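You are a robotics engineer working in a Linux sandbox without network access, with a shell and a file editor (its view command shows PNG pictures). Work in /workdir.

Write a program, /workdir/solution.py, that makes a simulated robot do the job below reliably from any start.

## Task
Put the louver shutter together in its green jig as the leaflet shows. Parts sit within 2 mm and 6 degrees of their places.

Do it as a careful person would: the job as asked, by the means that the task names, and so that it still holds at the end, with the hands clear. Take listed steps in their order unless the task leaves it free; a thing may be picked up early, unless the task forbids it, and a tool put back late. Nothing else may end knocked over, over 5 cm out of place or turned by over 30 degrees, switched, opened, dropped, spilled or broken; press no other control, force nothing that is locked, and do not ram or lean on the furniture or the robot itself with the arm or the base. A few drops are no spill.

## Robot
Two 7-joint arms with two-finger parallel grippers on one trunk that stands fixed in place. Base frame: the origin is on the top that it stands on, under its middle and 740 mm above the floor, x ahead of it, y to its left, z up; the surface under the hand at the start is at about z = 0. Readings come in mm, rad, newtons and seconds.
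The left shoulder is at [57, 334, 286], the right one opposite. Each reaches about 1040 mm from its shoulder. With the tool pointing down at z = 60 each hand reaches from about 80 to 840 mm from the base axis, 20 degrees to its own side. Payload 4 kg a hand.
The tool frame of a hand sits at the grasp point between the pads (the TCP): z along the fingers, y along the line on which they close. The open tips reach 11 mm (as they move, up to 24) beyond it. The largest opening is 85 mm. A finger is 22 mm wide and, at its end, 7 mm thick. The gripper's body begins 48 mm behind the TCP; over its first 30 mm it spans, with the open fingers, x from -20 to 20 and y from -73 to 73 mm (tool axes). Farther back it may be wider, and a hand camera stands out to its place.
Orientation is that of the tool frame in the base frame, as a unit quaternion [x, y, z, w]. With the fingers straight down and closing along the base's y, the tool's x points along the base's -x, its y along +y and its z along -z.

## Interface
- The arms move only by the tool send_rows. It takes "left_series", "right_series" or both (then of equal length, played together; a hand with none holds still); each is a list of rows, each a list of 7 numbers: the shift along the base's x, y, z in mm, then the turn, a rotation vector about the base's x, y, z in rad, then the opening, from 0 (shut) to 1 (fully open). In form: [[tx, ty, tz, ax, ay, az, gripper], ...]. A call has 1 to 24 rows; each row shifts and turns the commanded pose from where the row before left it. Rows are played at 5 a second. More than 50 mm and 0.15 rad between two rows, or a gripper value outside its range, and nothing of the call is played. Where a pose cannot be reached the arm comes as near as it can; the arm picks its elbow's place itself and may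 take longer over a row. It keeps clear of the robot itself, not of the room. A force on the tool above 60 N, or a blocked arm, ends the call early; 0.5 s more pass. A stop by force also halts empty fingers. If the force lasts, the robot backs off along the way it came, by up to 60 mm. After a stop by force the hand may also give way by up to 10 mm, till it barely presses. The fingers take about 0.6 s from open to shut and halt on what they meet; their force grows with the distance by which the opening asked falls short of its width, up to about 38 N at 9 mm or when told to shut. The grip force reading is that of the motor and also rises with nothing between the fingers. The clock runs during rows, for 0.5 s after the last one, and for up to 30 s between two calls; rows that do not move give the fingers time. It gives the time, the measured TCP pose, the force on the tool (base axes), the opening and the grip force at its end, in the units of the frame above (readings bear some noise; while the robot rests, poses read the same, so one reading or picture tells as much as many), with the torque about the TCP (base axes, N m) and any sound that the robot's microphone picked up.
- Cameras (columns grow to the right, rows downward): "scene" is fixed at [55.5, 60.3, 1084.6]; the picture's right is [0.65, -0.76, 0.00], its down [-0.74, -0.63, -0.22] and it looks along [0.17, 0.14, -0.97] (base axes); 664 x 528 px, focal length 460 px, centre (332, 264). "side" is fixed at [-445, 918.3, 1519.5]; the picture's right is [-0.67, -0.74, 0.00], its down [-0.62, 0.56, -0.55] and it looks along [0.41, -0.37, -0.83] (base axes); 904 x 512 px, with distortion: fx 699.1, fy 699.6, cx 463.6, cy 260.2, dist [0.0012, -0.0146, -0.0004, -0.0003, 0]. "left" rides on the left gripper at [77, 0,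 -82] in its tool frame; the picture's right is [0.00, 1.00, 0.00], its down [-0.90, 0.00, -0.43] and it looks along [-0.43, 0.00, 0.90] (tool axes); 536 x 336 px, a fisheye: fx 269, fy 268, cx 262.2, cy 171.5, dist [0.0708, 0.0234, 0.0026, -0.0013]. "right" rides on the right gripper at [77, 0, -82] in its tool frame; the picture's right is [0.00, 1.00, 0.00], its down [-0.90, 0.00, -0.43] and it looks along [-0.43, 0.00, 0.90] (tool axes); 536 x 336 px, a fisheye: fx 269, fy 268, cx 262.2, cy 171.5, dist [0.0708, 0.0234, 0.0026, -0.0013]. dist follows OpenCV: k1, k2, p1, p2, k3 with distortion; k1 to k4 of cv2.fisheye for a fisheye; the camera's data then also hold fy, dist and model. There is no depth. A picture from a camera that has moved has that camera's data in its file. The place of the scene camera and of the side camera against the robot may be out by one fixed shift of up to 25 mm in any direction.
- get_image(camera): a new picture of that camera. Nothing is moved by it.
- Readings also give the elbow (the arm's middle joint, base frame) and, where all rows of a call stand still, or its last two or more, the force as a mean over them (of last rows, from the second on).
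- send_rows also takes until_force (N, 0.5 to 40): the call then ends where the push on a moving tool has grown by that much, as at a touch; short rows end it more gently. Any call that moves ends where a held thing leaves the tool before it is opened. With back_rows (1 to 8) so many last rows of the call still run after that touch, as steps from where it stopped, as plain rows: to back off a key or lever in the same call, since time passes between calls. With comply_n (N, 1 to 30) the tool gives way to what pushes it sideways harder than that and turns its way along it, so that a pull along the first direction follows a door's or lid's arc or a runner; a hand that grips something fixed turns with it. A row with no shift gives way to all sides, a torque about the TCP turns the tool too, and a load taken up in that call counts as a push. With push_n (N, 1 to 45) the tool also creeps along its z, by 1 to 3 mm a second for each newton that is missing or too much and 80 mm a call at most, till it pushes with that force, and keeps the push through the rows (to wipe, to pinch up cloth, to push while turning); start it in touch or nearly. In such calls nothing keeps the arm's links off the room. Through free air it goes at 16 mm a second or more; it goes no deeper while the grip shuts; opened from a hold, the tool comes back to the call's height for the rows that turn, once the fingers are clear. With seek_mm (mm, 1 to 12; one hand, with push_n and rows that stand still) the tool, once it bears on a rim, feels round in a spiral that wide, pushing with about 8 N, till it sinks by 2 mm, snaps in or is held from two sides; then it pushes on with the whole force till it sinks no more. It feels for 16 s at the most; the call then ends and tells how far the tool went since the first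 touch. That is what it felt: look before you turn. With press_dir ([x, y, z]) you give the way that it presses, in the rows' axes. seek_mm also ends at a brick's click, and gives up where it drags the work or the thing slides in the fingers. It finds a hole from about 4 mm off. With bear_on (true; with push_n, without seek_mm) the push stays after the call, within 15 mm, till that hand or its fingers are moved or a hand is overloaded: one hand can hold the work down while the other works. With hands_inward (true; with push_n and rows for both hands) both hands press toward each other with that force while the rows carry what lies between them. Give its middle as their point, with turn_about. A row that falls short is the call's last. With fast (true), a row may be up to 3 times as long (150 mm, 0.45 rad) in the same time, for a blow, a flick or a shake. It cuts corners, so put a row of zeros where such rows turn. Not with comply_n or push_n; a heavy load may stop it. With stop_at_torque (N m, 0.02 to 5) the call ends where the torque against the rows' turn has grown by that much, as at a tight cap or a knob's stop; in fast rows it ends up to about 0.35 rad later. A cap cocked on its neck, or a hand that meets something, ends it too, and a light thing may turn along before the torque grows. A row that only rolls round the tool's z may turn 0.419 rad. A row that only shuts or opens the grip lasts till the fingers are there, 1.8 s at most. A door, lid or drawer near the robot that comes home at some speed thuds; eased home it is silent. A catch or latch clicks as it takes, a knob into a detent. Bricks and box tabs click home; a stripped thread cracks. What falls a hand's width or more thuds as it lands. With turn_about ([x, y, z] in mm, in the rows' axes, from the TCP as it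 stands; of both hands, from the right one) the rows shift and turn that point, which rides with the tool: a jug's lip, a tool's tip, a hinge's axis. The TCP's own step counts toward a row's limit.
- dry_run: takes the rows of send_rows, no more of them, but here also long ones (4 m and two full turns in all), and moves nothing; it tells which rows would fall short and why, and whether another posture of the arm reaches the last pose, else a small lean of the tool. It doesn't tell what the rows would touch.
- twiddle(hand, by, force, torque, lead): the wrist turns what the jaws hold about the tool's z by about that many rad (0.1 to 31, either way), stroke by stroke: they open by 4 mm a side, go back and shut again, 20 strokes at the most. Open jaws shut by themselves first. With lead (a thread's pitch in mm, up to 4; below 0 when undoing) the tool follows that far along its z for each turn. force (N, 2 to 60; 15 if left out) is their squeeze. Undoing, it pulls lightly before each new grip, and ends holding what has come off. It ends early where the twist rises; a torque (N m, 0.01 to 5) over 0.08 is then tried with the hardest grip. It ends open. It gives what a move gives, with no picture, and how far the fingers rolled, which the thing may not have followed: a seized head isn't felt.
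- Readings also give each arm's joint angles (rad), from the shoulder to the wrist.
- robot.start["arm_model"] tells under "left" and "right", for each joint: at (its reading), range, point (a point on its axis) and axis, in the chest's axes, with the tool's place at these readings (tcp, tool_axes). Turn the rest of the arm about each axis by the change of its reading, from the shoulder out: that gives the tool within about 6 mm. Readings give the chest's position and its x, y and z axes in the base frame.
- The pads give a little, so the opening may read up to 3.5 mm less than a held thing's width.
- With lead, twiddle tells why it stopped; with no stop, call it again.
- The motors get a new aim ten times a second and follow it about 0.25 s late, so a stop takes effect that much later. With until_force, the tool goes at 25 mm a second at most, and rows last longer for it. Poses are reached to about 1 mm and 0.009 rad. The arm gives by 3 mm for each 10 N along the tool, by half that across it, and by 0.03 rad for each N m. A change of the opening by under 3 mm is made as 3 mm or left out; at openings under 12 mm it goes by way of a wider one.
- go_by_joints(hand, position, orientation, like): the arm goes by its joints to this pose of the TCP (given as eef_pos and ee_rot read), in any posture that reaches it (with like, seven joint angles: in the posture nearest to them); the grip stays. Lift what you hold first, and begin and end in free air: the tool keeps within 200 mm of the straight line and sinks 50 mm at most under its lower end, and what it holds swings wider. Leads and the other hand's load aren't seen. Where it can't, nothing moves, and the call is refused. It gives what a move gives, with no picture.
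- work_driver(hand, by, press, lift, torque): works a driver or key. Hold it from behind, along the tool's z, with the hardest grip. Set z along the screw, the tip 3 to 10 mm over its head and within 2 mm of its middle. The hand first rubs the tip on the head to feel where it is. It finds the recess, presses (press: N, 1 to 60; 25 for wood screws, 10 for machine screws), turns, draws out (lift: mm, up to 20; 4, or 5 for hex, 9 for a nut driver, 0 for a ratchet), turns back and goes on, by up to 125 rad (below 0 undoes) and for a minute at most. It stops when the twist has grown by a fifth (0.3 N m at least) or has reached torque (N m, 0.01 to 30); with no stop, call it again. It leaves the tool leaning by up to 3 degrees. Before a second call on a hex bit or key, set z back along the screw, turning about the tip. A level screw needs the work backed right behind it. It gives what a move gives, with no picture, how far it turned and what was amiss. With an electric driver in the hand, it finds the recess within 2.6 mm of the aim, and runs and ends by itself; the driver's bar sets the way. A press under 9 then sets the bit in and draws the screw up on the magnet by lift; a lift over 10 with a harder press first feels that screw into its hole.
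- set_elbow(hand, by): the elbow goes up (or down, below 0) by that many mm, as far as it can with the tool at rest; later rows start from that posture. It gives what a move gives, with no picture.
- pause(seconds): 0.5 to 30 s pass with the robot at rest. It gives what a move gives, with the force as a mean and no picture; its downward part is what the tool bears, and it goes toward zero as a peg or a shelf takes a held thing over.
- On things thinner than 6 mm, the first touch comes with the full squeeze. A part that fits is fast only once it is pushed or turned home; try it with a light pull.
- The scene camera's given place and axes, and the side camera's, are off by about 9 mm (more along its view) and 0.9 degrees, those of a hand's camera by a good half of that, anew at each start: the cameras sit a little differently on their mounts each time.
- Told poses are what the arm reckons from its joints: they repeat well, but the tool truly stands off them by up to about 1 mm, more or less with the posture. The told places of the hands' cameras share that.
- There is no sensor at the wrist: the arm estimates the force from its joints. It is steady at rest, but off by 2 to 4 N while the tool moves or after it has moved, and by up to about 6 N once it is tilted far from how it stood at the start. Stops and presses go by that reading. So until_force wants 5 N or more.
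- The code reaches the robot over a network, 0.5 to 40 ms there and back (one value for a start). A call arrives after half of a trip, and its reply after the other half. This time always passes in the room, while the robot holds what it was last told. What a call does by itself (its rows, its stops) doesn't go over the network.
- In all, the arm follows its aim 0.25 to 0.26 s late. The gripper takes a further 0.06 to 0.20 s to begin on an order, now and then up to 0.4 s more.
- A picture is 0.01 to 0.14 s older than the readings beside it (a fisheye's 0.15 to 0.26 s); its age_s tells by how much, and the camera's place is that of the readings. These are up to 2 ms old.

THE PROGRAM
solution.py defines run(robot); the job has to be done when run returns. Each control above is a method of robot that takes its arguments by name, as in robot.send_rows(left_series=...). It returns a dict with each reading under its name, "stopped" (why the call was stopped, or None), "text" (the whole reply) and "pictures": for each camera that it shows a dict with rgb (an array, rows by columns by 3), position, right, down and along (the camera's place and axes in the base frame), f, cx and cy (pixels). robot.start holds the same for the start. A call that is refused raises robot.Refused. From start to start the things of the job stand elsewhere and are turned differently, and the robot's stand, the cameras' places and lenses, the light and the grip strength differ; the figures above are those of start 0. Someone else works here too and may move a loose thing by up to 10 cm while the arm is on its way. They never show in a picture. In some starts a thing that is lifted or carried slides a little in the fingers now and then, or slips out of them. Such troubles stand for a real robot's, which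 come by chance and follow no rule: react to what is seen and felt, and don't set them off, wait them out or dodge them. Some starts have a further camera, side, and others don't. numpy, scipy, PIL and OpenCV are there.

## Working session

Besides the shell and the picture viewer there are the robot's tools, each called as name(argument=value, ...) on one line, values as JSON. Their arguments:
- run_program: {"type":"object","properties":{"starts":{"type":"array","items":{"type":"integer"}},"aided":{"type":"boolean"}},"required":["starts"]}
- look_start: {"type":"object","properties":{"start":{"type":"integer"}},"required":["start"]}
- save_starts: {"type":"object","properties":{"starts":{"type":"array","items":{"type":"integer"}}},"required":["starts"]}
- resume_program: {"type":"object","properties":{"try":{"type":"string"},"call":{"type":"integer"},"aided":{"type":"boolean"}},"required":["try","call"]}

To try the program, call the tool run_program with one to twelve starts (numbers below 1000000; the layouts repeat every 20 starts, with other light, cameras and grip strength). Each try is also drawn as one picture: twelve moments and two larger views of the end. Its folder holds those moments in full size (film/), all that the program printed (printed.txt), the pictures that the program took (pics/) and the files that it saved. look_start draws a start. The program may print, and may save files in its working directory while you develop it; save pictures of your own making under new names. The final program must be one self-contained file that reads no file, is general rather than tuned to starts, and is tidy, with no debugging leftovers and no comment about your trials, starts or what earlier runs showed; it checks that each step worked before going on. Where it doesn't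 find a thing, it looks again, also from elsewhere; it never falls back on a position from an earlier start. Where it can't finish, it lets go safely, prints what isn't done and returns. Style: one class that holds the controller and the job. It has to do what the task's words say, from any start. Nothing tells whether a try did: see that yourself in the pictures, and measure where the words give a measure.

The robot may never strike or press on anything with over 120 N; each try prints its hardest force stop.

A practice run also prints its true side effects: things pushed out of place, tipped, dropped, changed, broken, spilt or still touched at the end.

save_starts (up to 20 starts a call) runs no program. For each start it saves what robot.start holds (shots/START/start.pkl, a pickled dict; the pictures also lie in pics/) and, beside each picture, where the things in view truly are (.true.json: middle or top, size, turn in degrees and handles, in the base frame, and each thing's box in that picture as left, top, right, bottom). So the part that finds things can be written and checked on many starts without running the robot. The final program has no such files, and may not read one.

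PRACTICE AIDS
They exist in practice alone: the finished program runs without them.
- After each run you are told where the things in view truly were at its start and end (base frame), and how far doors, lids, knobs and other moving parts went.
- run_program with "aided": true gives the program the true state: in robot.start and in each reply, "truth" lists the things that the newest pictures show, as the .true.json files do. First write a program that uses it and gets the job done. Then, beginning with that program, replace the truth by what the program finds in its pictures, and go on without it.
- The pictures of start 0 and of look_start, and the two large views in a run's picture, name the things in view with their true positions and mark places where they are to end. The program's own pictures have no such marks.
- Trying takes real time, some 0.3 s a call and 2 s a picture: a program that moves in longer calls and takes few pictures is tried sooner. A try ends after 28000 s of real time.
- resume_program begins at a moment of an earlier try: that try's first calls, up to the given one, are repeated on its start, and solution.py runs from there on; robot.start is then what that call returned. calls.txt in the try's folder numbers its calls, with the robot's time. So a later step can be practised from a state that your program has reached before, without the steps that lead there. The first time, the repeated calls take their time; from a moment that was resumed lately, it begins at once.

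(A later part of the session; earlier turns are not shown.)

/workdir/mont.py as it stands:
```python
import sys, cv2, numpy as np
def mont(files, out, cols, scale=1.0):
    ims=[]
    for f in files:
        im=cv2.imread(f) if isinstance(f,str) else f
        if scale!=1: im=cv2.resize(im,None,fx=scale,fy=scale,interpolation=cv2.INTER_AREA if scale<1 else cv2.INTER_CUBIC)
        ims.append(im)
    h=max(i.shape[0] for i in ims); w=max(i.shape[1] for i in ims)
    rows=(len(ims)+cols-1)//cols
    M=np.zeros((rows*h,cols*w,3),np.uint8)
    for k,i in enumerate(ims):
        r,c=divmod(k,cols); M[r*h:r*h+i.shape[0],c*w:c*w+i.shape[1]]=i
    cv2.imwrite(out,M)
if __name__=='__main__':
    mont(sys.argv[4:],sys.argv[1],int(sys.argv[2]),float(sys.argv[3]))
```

View /workdir/v/a.jpg

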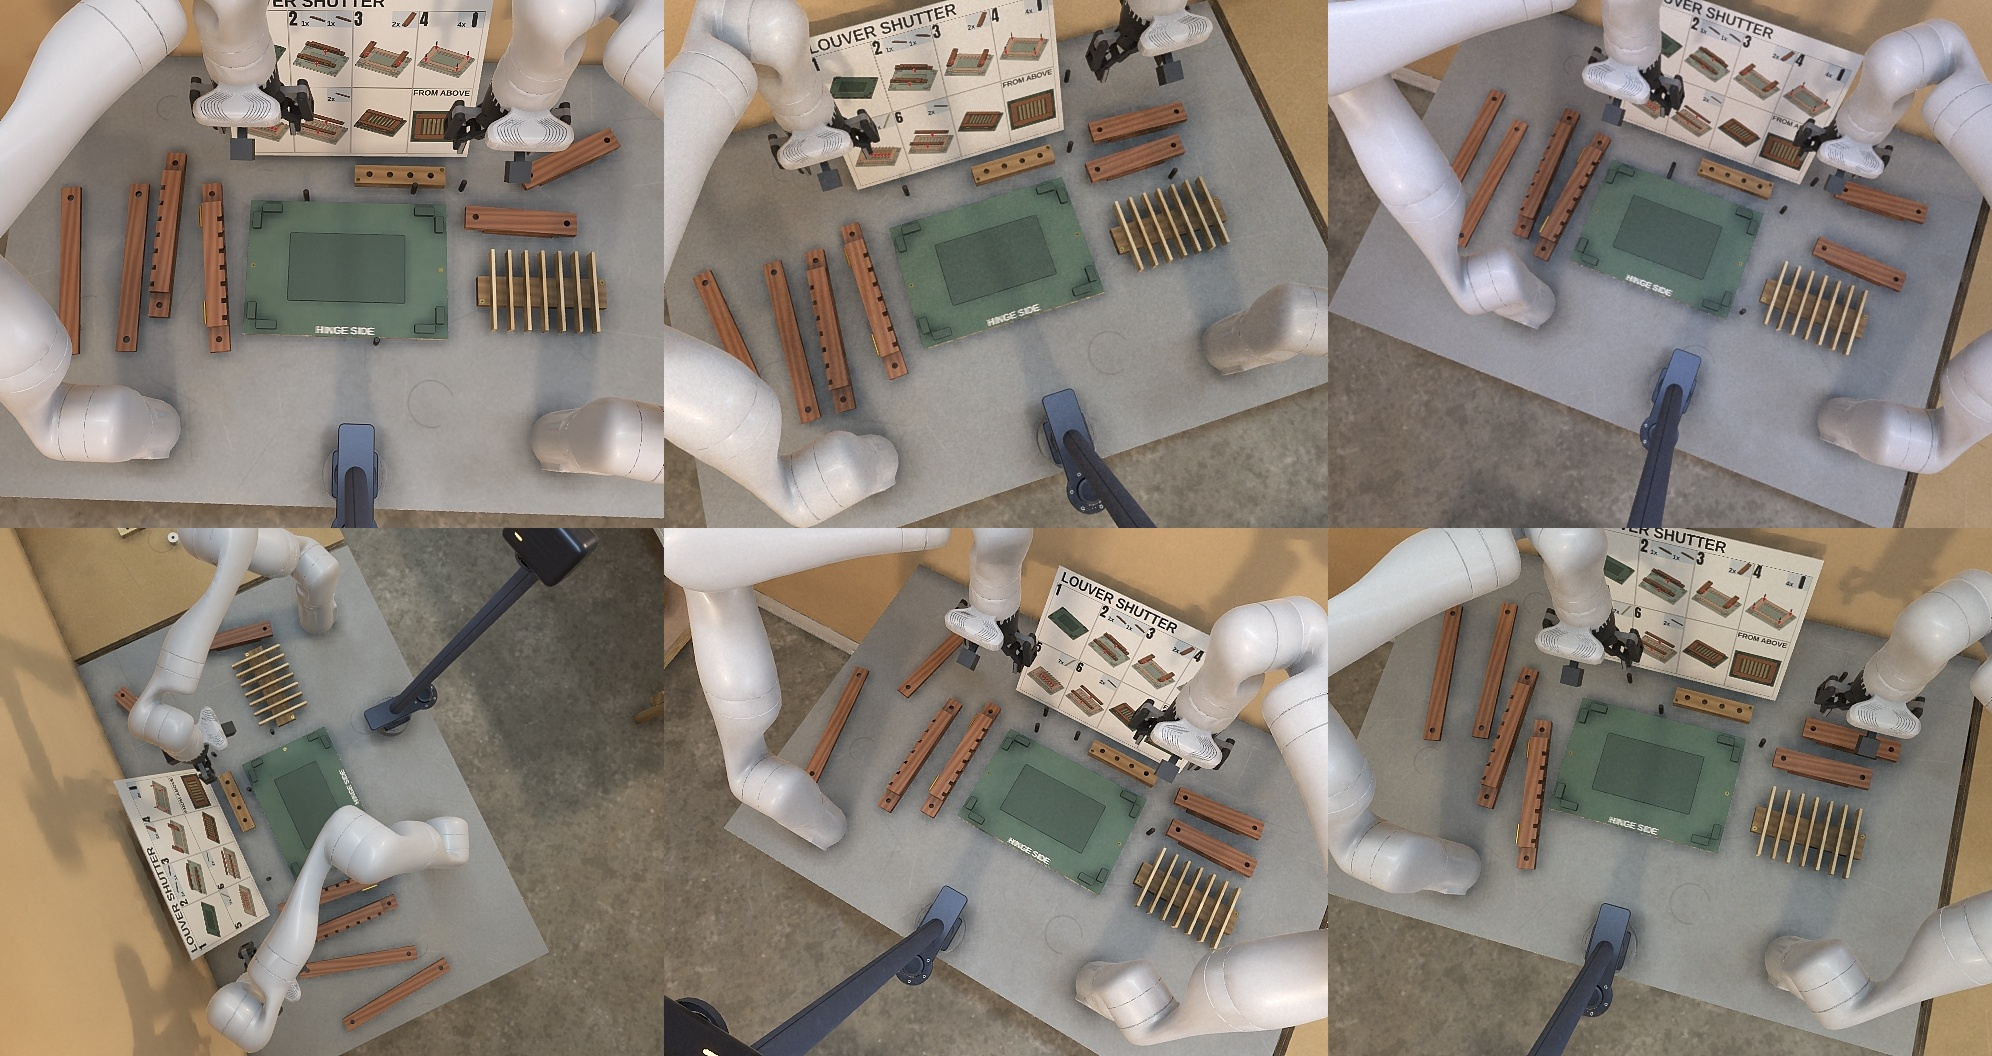

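```bash
cd /workdir; python3 - <<'E'
import json,glob,pickle
for s in range(20):
    th={}
    for f in glob.glob(f'shots/{s}/pics/*.true.json'):
        for t in json.load(open(f))['things']:
            th[(t['name'],tuple(t['centre']))]=t
    o=f'{s}: '
    for nm,ab in [('hinge stile','H'),('plain stile','P'),('cover strip','C'),('shutter rail','R'),('corner peg','p')]:
        for k in sorted(th):
            if k[0]==nm:
                t=th[k]; o+=f"{ab}({t['centre'][0]:.0f},{t['centre'][1]:.0f}"+(f",{t['yaw']:.0f})" if ab!='p' else ')')+('TILT' if t['tilt'] else '')+' '
    sl=[th[k] for k in sorted(th) if k[0]=='louver slat']
    o+=f"S({sl[0]['centre'][0]:.0f},{sl[0]['centre'][1]:.0f}..{sl[-1]['centre'][1]:.0f},{sl[0]['yaw']:.0f})"
    print(o, len(glob.glob(f'shots/{s}/pics/*.true.json')))
import cv2
im=cv2.imread('shots/3/pics/000_scene.png')[0:200,130:420]
cv2.imwrite('v/a.png',cv2.resize(im,None,fx=5,fy=5,interpolation=cv2.INTER_CUBIC))
E
```

```text
0: H(205,453,174) P(284,532,177) C(277,590,0) C(319,653,0) R(339,-200,176) R(520,-81,-79) p(262,12) p(336,-14) p(349,18) p(366,-59) S(202,-166..-26,-90) 4
1: H(379,398,-178) P(486,472,-4) C(295,620,168) C(393,536,1) R(419,-162,4) R(554,-214,139) p(111,-21) p(315,-16) p(355,-31) p(430,-40) S(302,-216..-76,-90) 4
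2: H(336,249,-173) P(392,334,179) C(324,499,-173) C(333,390,2) R(425,-277,-3) R(544,-366,-153) p(210,-32) p(465,94) p(482,-95) p(489,-180) S(302,-366..-226,-90) 4
3: H(335,257,-177) P(306,343,178) C(308,415,1) C(330,515,12) R(445,-295,1) R(515,-327,-3) p(395,-353) p(507,-185) p(515,141) p(654,-231) S(302,-366..-226,-90) 4
4: H(301,343,175) P(330,412,-179) C(268,518,-3) C(315,591,-2) R(370,-267,-4) R(515,-271,-177) p(193,-77) p(426,-86) p(430,165)TILT p(507,-129) S(252,-266..-126,-90) 4
5: H(325,349,174) P(344,426,177) C(295,646,-175) C(348,532,-16) R(276,-367,-101) R(580,-275,-158) p(298,-95) p(414,16) p(459,-106) p(464,245) S(252,-266..-126,-90) 4
6: H(339,154,-180) P(303,237,179) C(271,446,-169) C(558,330,-10) R(423,-413,1) R(501,-398,4) p(392,-287) p(484,39) p(512,-50) p(530,40) S(302,-466..-326,-90) 4
7: H(240,230,-169) P(338,316,180) C(439,493,10) C(470,389,6) R(432,-308,1) R(503,-351,-1) p(453,-184) p(469,29) p(518,109) p(630,-310) S(302,-366..-226,-90) 4
8: H(362,149,-173) P(268,232,179) C(302,385,172) C(377,290,0) R(415,-384,-5) R(560,-412,169) p(209,-229) p(462,-91) p(464,-135) p(482,214) S(302,-466..-326,-90) 4
9: H(338,385,-178) P(366,469,175) C(308,572,3) C(456,641,5) R(430,-127,5) R(514,-182,1) p(195,26) p(512,-34) p(566,-178) p(653,-71) S(302,-216..-76,-90) 4
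10: H(377,255,-180) P(404,327,-176) C(267,510,-10) C(377,390,0) R(414,-325,5) R(616,-295,47) p(344,200) p(483,103)TILT p(489,76) p(511,122) S(302,-366..-226,-90) 4
11: H(247,180,-178) P(258,258,-172) C(270,338,-179) C(372,432,-11) R(378,-437,167) R(561,-377,41) p(93,-75) p(418,27) p(446,25) p(452,-35) S(252,-416..-276,-90) 4
12: H(351,442,-177) P(344,512,-178) C(352,672,165) C(379,577,1) R(431,-93,-7) R(504,-110,0) p(469,185)TILT p(494,299) p(512,27) p(574,-62) S(302,-166..-26,-90) 4
13: H(435,272,180) P(377,325,-180) C(283,480,-178) C(358,399,5) R(428,-465,4) R(501,-300,5) p(378,-179) p(424,-284) p(488,117) p(656,-258) S(302,-366..-226,-90) 4
14: H(370,258,175) P(490,334,178) C(254,484,8) C(357,398,0) R(308,-496,61) R(481,-373,14) p(465,50) p(489,173) p(490,97) p(620,-322) S(302,-366..-226,-90) 4
15: H(395,255,178) P(518,338,1) C(300,505,-1) C(386,399,-3) R(260,-482,-64) R(458,-273,6) p(315,-162) p(465,-149) p(504,143) p(519,-338) S(302,-366..-226,-90) 4
16: H(169,228,-173) P(268,302,179) C(461,528,178) C(493,393,-15) R(427,-360,-2) R(523,-352,-11) p(210,-5) p(381,-159) p(487,79) p(511,-222) S(302,-366..-226,-90) 4
17: H(331,248,-180) P(357,326,179) C(310,379,0) C(440,512,-15) R(491,-408,37) R(595,-239,-98) p(157,-205) p(492,44) p(503,102) p(524,207) S(302,-366..-226,-90) 4
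18: H(371,126,-6) P(261,232,178) C(359,291,-2) C(375,394,-2) R(432,-410,0) R(494,-397,-179) p(392,-432) p(453,-555) p(461,214) p(488,4) S(302,-466..-326,-90) 4
19: H(360,241,-178) P(319,317,176) C(334,477,170) C(361,381,1) R(369,-475,106) R(515,-344,-179) p(363,-177) p(415,-343) p(495,112) p(629,-282) S(302,-366..-226,-90) 4
```

View /workdir/v/a.png

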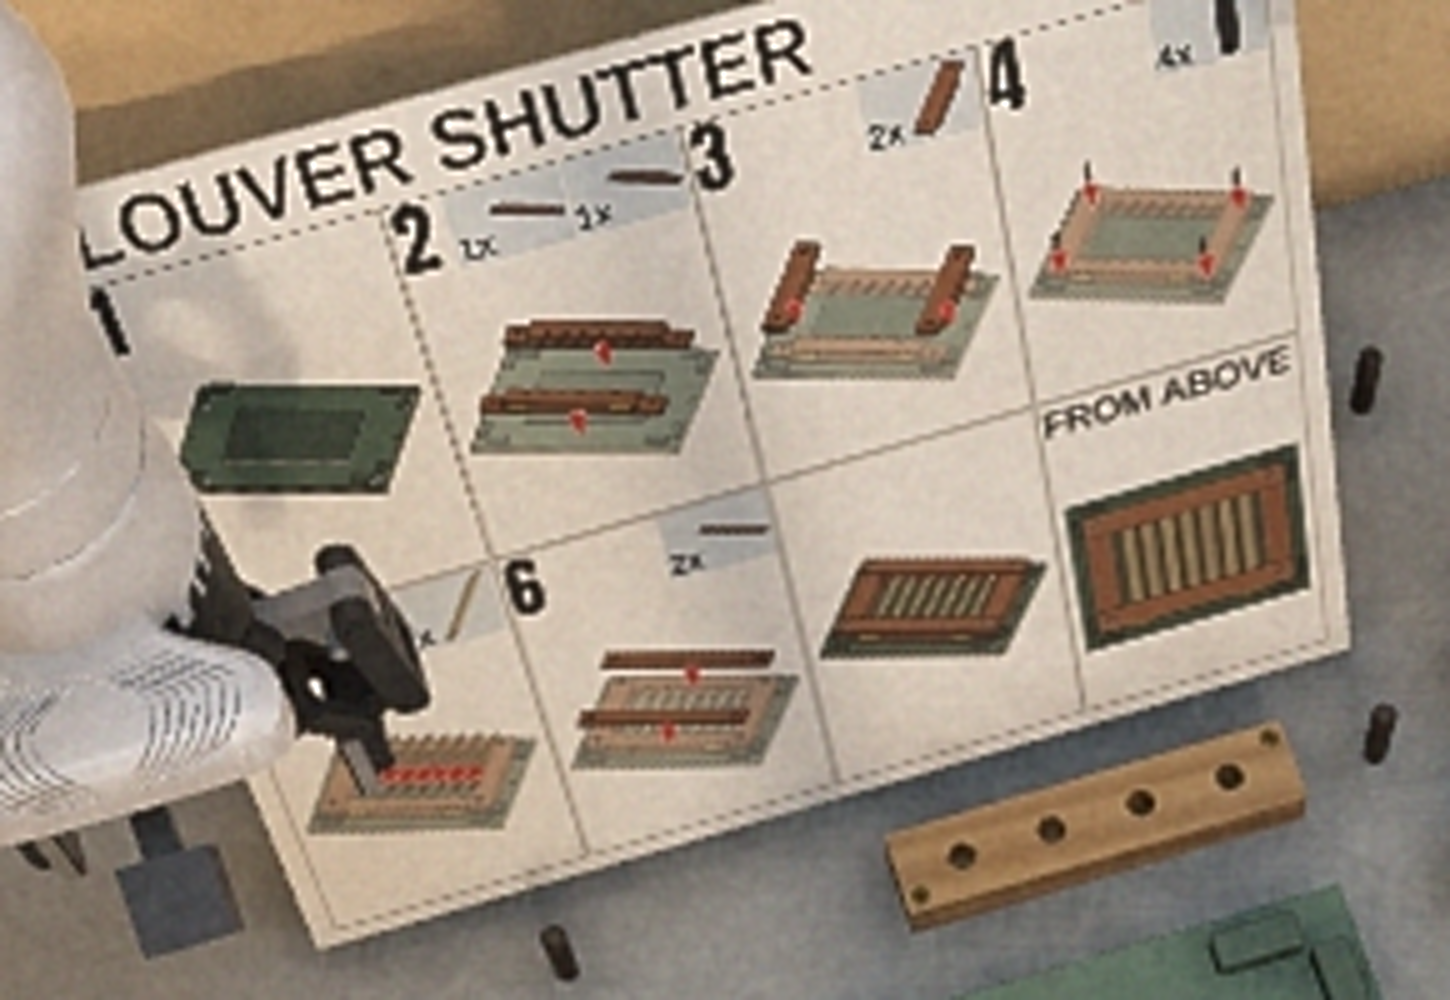

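```bash
cd /workdir; cat > base0.py <<'E'
import numpy as np, cv2, pickle, time
from scipy.spatial.transform import Rotation as Rot
DOWN=np.diag([-1.,1,-1])
def rz(d): return Rot.from_euler('z',d,degrees=True).as_matrix()
def ry(d): return Rot.from_euler('y',d,degrees=True).as_matrix()
def rx(d): return Rot.from_euler('x',d,degrees=True).as_matrix()
class B:
    def __init__(s,robot):
        s.r=robot; s.last=robot.start; s.g={'left':1.,'right':1.}; s.n=0; s.log=[]
    def pose(s,h):
        return np.array(s.last[h+'_eef_pos'],float),Rot.from_quat(s.last[h+'_ee_rot']).as_matrix()
    def move(s,h,p,R=None,g=None,step=40,**kw):
        p0,R0=s.pose(h)
        R=R0 if R is None else R
        if g is not None: s.g[h]=g
        d=np.array(p)-p0; w=Rot.from_matrix(R@R0.T).as_rotvec()
        n=int(max(1,np.ceil(np.linalg.norm(d)/step),np.ceil(np.linalg.norm(w)/0.14)))
        rows=[[*map(float,d/n),*map(float,w/n),s.g[h]]]*n
        while rows:
            t=time.time()
            s.last=s.r.send_rows(**{h+'_series':rows[:24]},**kw); rows=rows[24:]
            if s.last['stopped']: print('STOP',s.last['stopped']); break
        p1,R1=s.pose(h)
        print('move',h,np.round(p,1),'err',np.round(p1-p,1),np.round(Rot.from_matrix(R1@R.T).as_rotvec(),4),'pics',list(s.last.get('pictures',{})),'dt %.1f'%(time.time()-t),'t',s.last['t'],s.last[h+'_ft_force'],s.last[h+'_joint angles'])
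        return s.last
    def pic(s,cam,tag=''):
        r=s.r.get_image(camera=cam)
        s.log.append((tag,cam,r)); 
        pickle.dump(s.log,open('log.pkl','wb'))
        return r
    def camto(s,h,c,yaw,pitch):
        """camera at c, looking 'pitch' deg forward of straight down, heading yaw"""
        R=rz(yaw)@ry(25.5-pitch)@DOWN
        return s.move(h,np.array(c)-R@np.array([77,0,-82.]),R)
E
cat base0.py > solution.py; cat >> solution.py <<'E'
def run(robot):
    b=B(robot)
    print([a for a in dir(robot) if not a.startswith('_')])
    print(robot.start.keys())
    r=b.move('right',[450,-300,300],DOWN); print(r['text']); print(r.keys())
    b.camto('left',[430,110,300],0,35); r=b.pic('left','leaf1'); print(r['text'],r.keys())
    b.camto('left',[430,-20,300],0,35); b.pic('left','leaf2')
    b.camto('left',[330,20,330],0,0); b.pic('left','jig')
    b.camto('left',[250,120,170],0,0); b.pic('left','jig corner')
    b.camto('left',[335,257,330],0,0); b.pic('left','stiles')
    b.camto('left',[335,257,330],-60,0)
    b.camto('left',[260,300,160],-90,25); b.pic('left','stiles')
    b.camto('left',[400,400,160],-90,40); b.pic('left','stiles')
    b.camto('left',[400,300,260],0,20)
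    b.camto('left',[400,150,160],90,40); b.pic('left','stiles')
    b.camto('left',[260,150,160],90,40); b.pic('left','stiles')
    b.camto('right',[300,-300,220],0,0); b.pic('right','rack')
    b.camto('right',[330,-250,170],0,40); b.pic('right','rail')
    b.camto('right',[150,-300,170],0,40); b.pic('right','rack')
    b.camto('right',[300,-400,300],0,25)
    b.camto('left',[300,400,300],0,25)
    b.pic('scene')
E
```

```text
(no output)
```

run_program(starts=[3], aided=true)

```text
start 3: the program ran to its end; ended at 32 s after 30 calls; force stops 0; side effects: none; picture: runs/003_start3/film.png
truly, at the start (base frame, mm): hinge stile middle [335.0, 257.0, 14.0], turned -177.0 degrees; plain stile middle [306.0, 343.0, 14.0], turned 178.0 degrees; shutter rail middle [445.0, -295.0, 14.0], turned 1.0 degrees; cover strip middle [308.0, 415.0, 5.0], turned 1.0 degrees; shutter rail middle [515.0, -327.0, 14.0], turned -3.0 degrees; cover strip middle [330.0, 515.0, 5.0], turned 12.0 degrees; corner peg middle [515.0, 141.0, 19.0], turned -10.0 degrees; corner peg middle [654.0, -231.0, 19.0], turned -62.0 degrees; corner peg middle [507.0, -185.0, 19.0], turned 98.0 degrees; corner peg middle [395.0, -353.0, 19.0], turned 39.0 degrees; louver slat middle [302.0, -226.0, 22.0], turned -90.0 degrees; louver slat middle [302.0, -254.0, 22.0], turned -90.0 degrees; louver slat middle [302.0, -282.0, 22.0], turned -90.0 degrees; louver slat middle [302.0, -310.0, 22.0], turned -90.0 degrees; louver slat middle [302.0, -338.0, 22.0], turned -90.0 degrees; louver slat middle [302.0, -366.0, 22.0], turned -90.0 degrees
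truly, at the end (base frame, mm): hinge stile middle [335.0, 257.0, 14.0], turned -177.0 degrees; plain stile middle [306.0, 343.0, 14.0], turned 178.0 degrees; shutter rail middle [445.0, -295.0, 14.0], turned 1.0 degrees; cover strip middle [308.0, 415.0, 5.0], turned 1.0 degrees; shutter rail middle [515.0, -327.0, 14.0], turned -3.0 degrees; cover strip middle [330.0, 515.0, 5.0], turned 12.0 degrees; corner peg middle [515.0, 141.0, 19.0], turned -10.0 degrees; corner peg middle [654.0, -231.0, 19.0], turned -62.0 degrees; corner peg middle [507.0, -185.0, 19.0], turned 98.0 degrees; corner peg middle [395.0, -353.0, 19.0], turned 39.0 degrees; louver slat middle [302.0, -226.0, 22.0], turned -90.0 degrees; louver slat middle [302.0, -254.0, 22.0], turned -90.0 degrees; louver slat middle [302.0, -282.0, 22.0], turned -90.0 degrees; louver slat middle [302.0, -310.0, 22.0], turned -90.0 degrees; louver slat middle [302.0, -338.0, 22.0], turned -90.0 degrees; louver slat middle [302.0, -366.0, 22.0], turned -90.0 degrees
', 'truth', 'pictures'])
move left [519.5 -20.  231.8] err [0.1 0.8 0.1] [-0.0017 -0.0045 -0.0042] pics [] dt 0.3 t 3.4 [0.2, 0.3, 1.5] [0.401, 0.668, -0.572, 1.271, 0.506, 1.206, 2.129]
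move left [364.2  20.  222.8] err [ 0.2 -0.7  0.7] [-0.0011 -0.0056  0.0043] pics [] dt 0.4 t 5.1 [-0.9, 2.4, 1.9] [0.23, 0.742, -0.731, 1.332, 0.131, 1.51, 2.225]
move left [284.2 120.   62.8] err [-0.6  0.3 -1. ] [0.0024 0.0027 0.0015] pics [] dt 0.4 t 6.9 [-1.6, 1.8, 1.7] [0.086, 0.796, -0.663, 1.944, 0.232, 0.909, 2.29]
move left [369.2 257.  222.8] err [-0.3  0.2  0.1] [-0.0057 -0.0056 -0.0069] pics [] dt 0.4 t 8.6 [-1.2, 3.1, 1.2] [-0.321, 0.548, -0.733, 1.663, 0.185, 1.473, 2.684]
move left [352.1 227.4 222.8] err [1.2 0.2 0.2] [ 0.0094 -0.0054 -0.0034] pics [] dt 0.5 t 10.7 [0.2, 2.1, 1.3] [-0.19, 0.714, -1.225, 1.744, 0.646, 1.658, 2.967]
move left [260.  223.7  77.3] err [-1.  -0.9 -0.2] [0.0012 0.0071 0.0029] pics [] dt 0.4 t 12.4 [0.2, 1.0, 1.0] [-0.41, 0.997, -1.548, 2.48, 1.197, 1.122, 2.735]
move left [400.  304.9  99.9] err [-38.7 -21.8  -5.7] [0.0675 0.0018 0.0026] pics [] dt 0.5 t 14.4 [0.5, 0.8, 1.8] [-0.623, 1.789, -2.258, 2.258, 1.295, 2.049, 3.06]
move left [468.8 300.  171. ] err [1.4 0.3 0.5] [0. 0. 0.] pics [] dt 0.6 t 17.4 [-1.1, -0.7, 1.0] [-0.658, 1.215, -1.744, 1.71, 1.105, 1.726, 2.025]
move left [400.  245.1  99.9] err [ 0.1 -0.2 -1.1] [-0.0021  0.0012  0.0016] pics [] dt 0.8 t 20.3 [-1.0, 1.6, 1.6] [-0.333, 0.955, -1.3, 2.018, 1.094, 1.36, 0.084]
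move left [260.  245.1  99.9] err [-0.1  0.2  0.5] [-0.0007 -0.0054 -0.0021] pics [] dt 0.3 t 21.6 [-0.5, 1.1, 1.8] [-0.23, 0.813, -1.398, 2.384, 0.993, 1.187, -0.311]
move right [ 334.2 -300.   112.8] err [-0.7 -0.2 -0.1] [-0.0024  0.0027 -0.0015] pics [] dt 0.5 t 23.5 [-0.1, 0.8, 1.8] [-0.541, 0.787, -0.951, 1.927, 0.485, 1.216, 2.468]
move right [ 425.1 -250.   109.9] err [0.9 1.3 0.8] [0.001  0.0024 0.0082] pics [] dt 0.4 t 25.2 [0.6, -0.6, -0.9] [-0.3, 0.456, -0.737, 2.248, 0.942, 0.476, 1.963]
move right [ 245.1 -300.   109.9] err [87.2 23.4  0. ] [ 0.0042  0.0024 -0.0015] pics [] dt 0.5 t 27.1 [-0.5, 0.3, -0.4] [-0.531, 0.339, -0.963, 2.525, 1.154, 0.4, 1.689]
move right [ 376.3 -400.   217.3] err [-0.5  0.1 -0.1] [ 0.002  -0.0027  0.002 ] pics [] dt 0.5 t 28.9 [-0.7, 1.0, -1.1] [-1.236, 0.627, -1.532, 1.979, 0.667, 1.225, 2.59]
move left [376.3 400.  217.3] err [0.  0.3 0.9] [-0.008  -0.0027 -0.002 ] pics [] dt 0.7 t 31.9 [-0.6, 1.8, -1.2] [-0.972, 1.304, -2.155, 1.979, 1.045, 1.958, 1.946]
```

```bash
cd /workdir; ls runs/003_start3 runs/003_start3/*/; head -c 3500 runs/003_start3/printed.txt; cat runs/003_start3/calls.txt | head -8; cd runs/003_start3/pics; python3 ../../../mont.py /workdir/v/a.jpg 2 1.8 $(ls *left.png | sed -n 2,5p)
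```

```text
runs/003_start3:
calls.txt
film
film.png
log.pkl
pics
printed.txt
solution.py

runs/003_start3/film/:
00_0s.png
01_5s.png
02_5s.png
03_11s.png
04_17s.png
05_17s.png
06_23s.png
07_23s.png
08_29s.png
09_32s.png
10_32s.png
11_32s.png

runs/003_start3/pics/:
000_left.json
000_left.png
000_right.json
000_right.png
000_scene.json
000_scene.png
000_side.json
000_side.png
003_left.json
003_left.png
005_left.json
005_left.png
008_left.json
008_left.png
010_left.json
010_left.png
012_left.json
012_left.png
016_left.json
016_left.png
018_left.json
018_left.png
022_left.json
022_left.png
024_left.json
024_left.png
027_right.json
027_right.png
029_right.json
029_right.png
031_right.json
031_right.png
035_scene.json
035_scene.png
['Refused', 'start']
dict_keys(['stopped', 'text', 't', 'left_eef_pos', 'left_ee_rot', 'left_ft_force', 'left_torque', 'left_width', 'left_grip_force', 'left_joint angles', 'left_elbow', 'right_eef_pos', 'right_ee_rot', 'right_ft_force', 'right_torque', 'right_width', 'right_grip_force', 'right_joint angles', 'right_elbow', 'chest position', 'chest axes', 'truth', 'pictures', 'arm_model'])
move right [ 450 -300  300] err [-0.6  0.4  0.3] [ 0.002 -0.006  0.   ] pics [] dt 0.3 t 0.9 [-0.2, 1.6, 0.0] [-0.738, 0.426, -1.178, 1.62, 0.401, 1.361, 2.653]
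t: 0.9
left_eef_pos: [496.4, 220.3, 249.9]
left_ee_rot: [0.0, 1.0, 0.001, -0.001]
left_ft_force: [0.0, 0.5, -0.3]
left_torque: [-0.12, 0.03, -0.03]
left_width: 85.2
left_grip_force: 0.0
left_joint angles: [-0.185, 0.466, -0.649, 1.546, 0.293, 1.23, 2.628]
left_elbow: [240.9, 370.9, 662.8]
right_eef_pos: [449.4, -299.6, 300.3]
right_ee_rot: [0.0, 1.0, 0.001, 0.003]
right_ft_force: [-0.2, 1.6, 0.0]
right_torque: [-0.37, 0.01, 0.04]
right_width: 85.2
right_grip_force: 0.1
right_joint angles: [-0.738, 0.426, -1.178, 1.62, 0.401, 1.361, 2.653]
right_elbow: [179.0, -451.1, 670.8]
right joints allow a turn about the tool's z of: [6.109, -1.047]
chest position: [0.2, 0.1, 285.7]
chest axes: [[1.0, 0.0, 0.0], [0.0, 1.0, 0.0], [0.0, 0.0, 1.0]]
dict_keys(['stopped', 'text', 't', 'left_eef_pos', 'left_ee_rot', 'left_ft_force', 'left_torque', 'left_width', 'left_grip_force', 'left_joint angles', 'left_elbow', 'right_eef_pos', 'right_ee_rot', 'right_ft_force', 'right_torque', 'right_width', 'right_grip_force', 'right_joint angles', 'right_elbow', "right joints allow a turn about the tool's z of", 'chest position', 'chest axes', 'truth', 'pictures'])
move left [519.5 110.  231.8] err [ 0.3 -0.7  0.6] [0.0017 0.0057 0.0042] pics [] dt 0.3 t 2.1 [1.1, -0.2, 0.8] [0.103, 0.517, -0.607, 1.534, 0.436, 1.077, 2.318]
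taken dict_keys(['stopped', 'text', 'taken', 'truth', 'pictures'])
move left [519.5 -20.  231.8] err [0.1 0.8 0.1] [-0.0017 -0.0045 -0.0042] pics [] dt 0.3 t 3.4 [0.2, 0.3, 1.5] [0.401, 0.668, -0.572, 1.271, 0.506, 1.206, 2.129]
move left [364.2  20.  222.8] err [ 0.2 -0.7  0.7] [-0.0011 -0.0056  0.0043] pics [] dt 0.4 t 5.1 [-0.9, 2.4, 1.9] [0.23, 0.742, -0.731, 1.332, 0.131, 1.51, 2.225]
move left [284.2 120.   62.8] err [-0.6  0.3 -1. ] [0.0024 0.0027 0.0015] pics [] dt 0.4 t 6.9 [-1.6, 1.8, 1.7] [0.086, 0.796, -0.663, 1.944, 0.232, 0.909, 2.29]
move left [369.2 257.  222.8] err [-0.3  0.2  0.1] [-0.0057 -0.0056 -0.0069] pics [] dt 0.4 t 8.6 [-1.2, 3.1, 1.2] [-0.321, 0.548, -0.733, 1.663, 0.185, 1.473, 2.684]
move left [352.1 227.4 222.8] err [1.2 0.2 0.2] [ 0.0094 -0.0054 -0.0034] pics [] dt 0.5 t 10.7 [0.2, 2.1, 1.3] [-0.19, 0.714, -1.225, 1.744, 0.646, 1.658, 2.967]
move left [260.  223.7  77.3] err [-1.  -0.9 -0.2] [0.0012 0.0071 0.0029] pics [] dt 0.4 t 12.4 [0.2, 1.0, 1.0] [-0.41, 0.997, -1.548, 2.48, 1.197, 1.122, 2.735]
move left [400.  304.9  99.9] err [-38.7 -21.8  -5.7] [0.0675 0.0018 0.0026] pics [] dt 0.5 t 14.4 [0.5, 0.8, 1.8] [-0.623, 1.789, -2.258, 2.258, 1.295, 2.049, 3.06]
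move left [468.8 300.  171. ] err [1.4 0.3 0.5] [0. 0. 0.] pics [] dt 0.6 t 17.4 [-1.1, -0.7, 1.0] [-0.658, 1.215, -1.744, 1.71, 1.105, 1.726, 2.025]
move left [400.  245.1  99.9] err [ 0.1 -0.2 -1.1] [-0.0021  0.0012  0.0016] pics [] dt 0.8 t 20.3 [-1.0, 1.6, 1.6] [-0.333, 0.955, -1.3, 2.018, 1.094, 1.36, 0.084]
move left [260.  245.1  99.9] err [-0.1  0.2  0.5] [-0.0007 -0.0054 -0.0021] pics [] dt 0.3 t 21.6 [-1 0.9 s send_rows
2 2.1 s send_rows
3 2.1 s get_image
4 3.4 s send_rows
5 3.4 s get_image
6 5.1 s send_rows
7 5.1 s get_image
8 6.9 s send_rows
```

View /workdir/v/a.jpg

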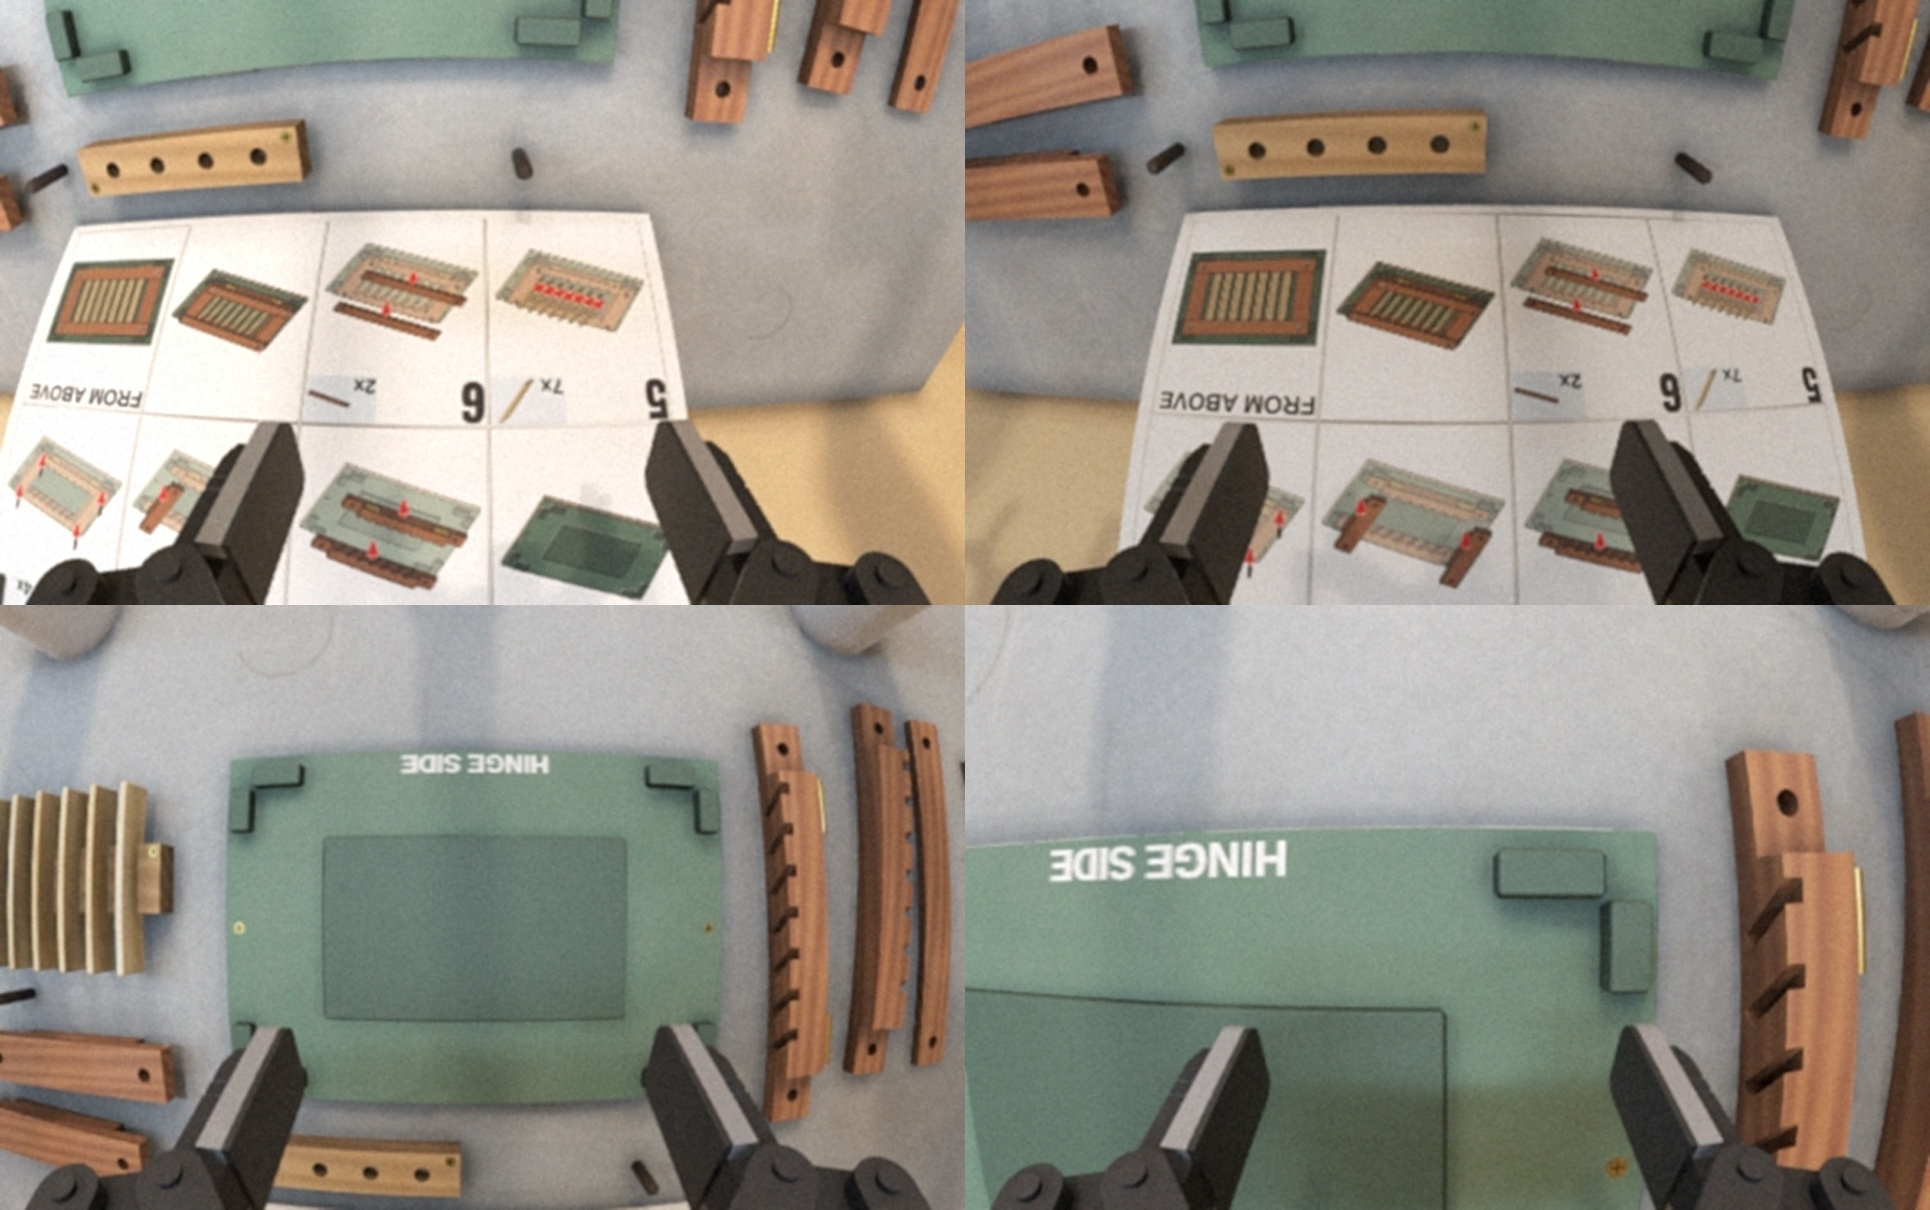

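```bash
cd /workdir/runs/003_start3/pics; python3 ../../../mont.py /workdir/v/a.jpg 2 1.8 016_left.png 018_left.png 022_left.png 024_left.png;  python3 ../../../mont.py /workdir/v/b.jpg 2 1.8 012_left.png 027_right.png 029_right.png 031_right.png
```

```text
(no output)
```

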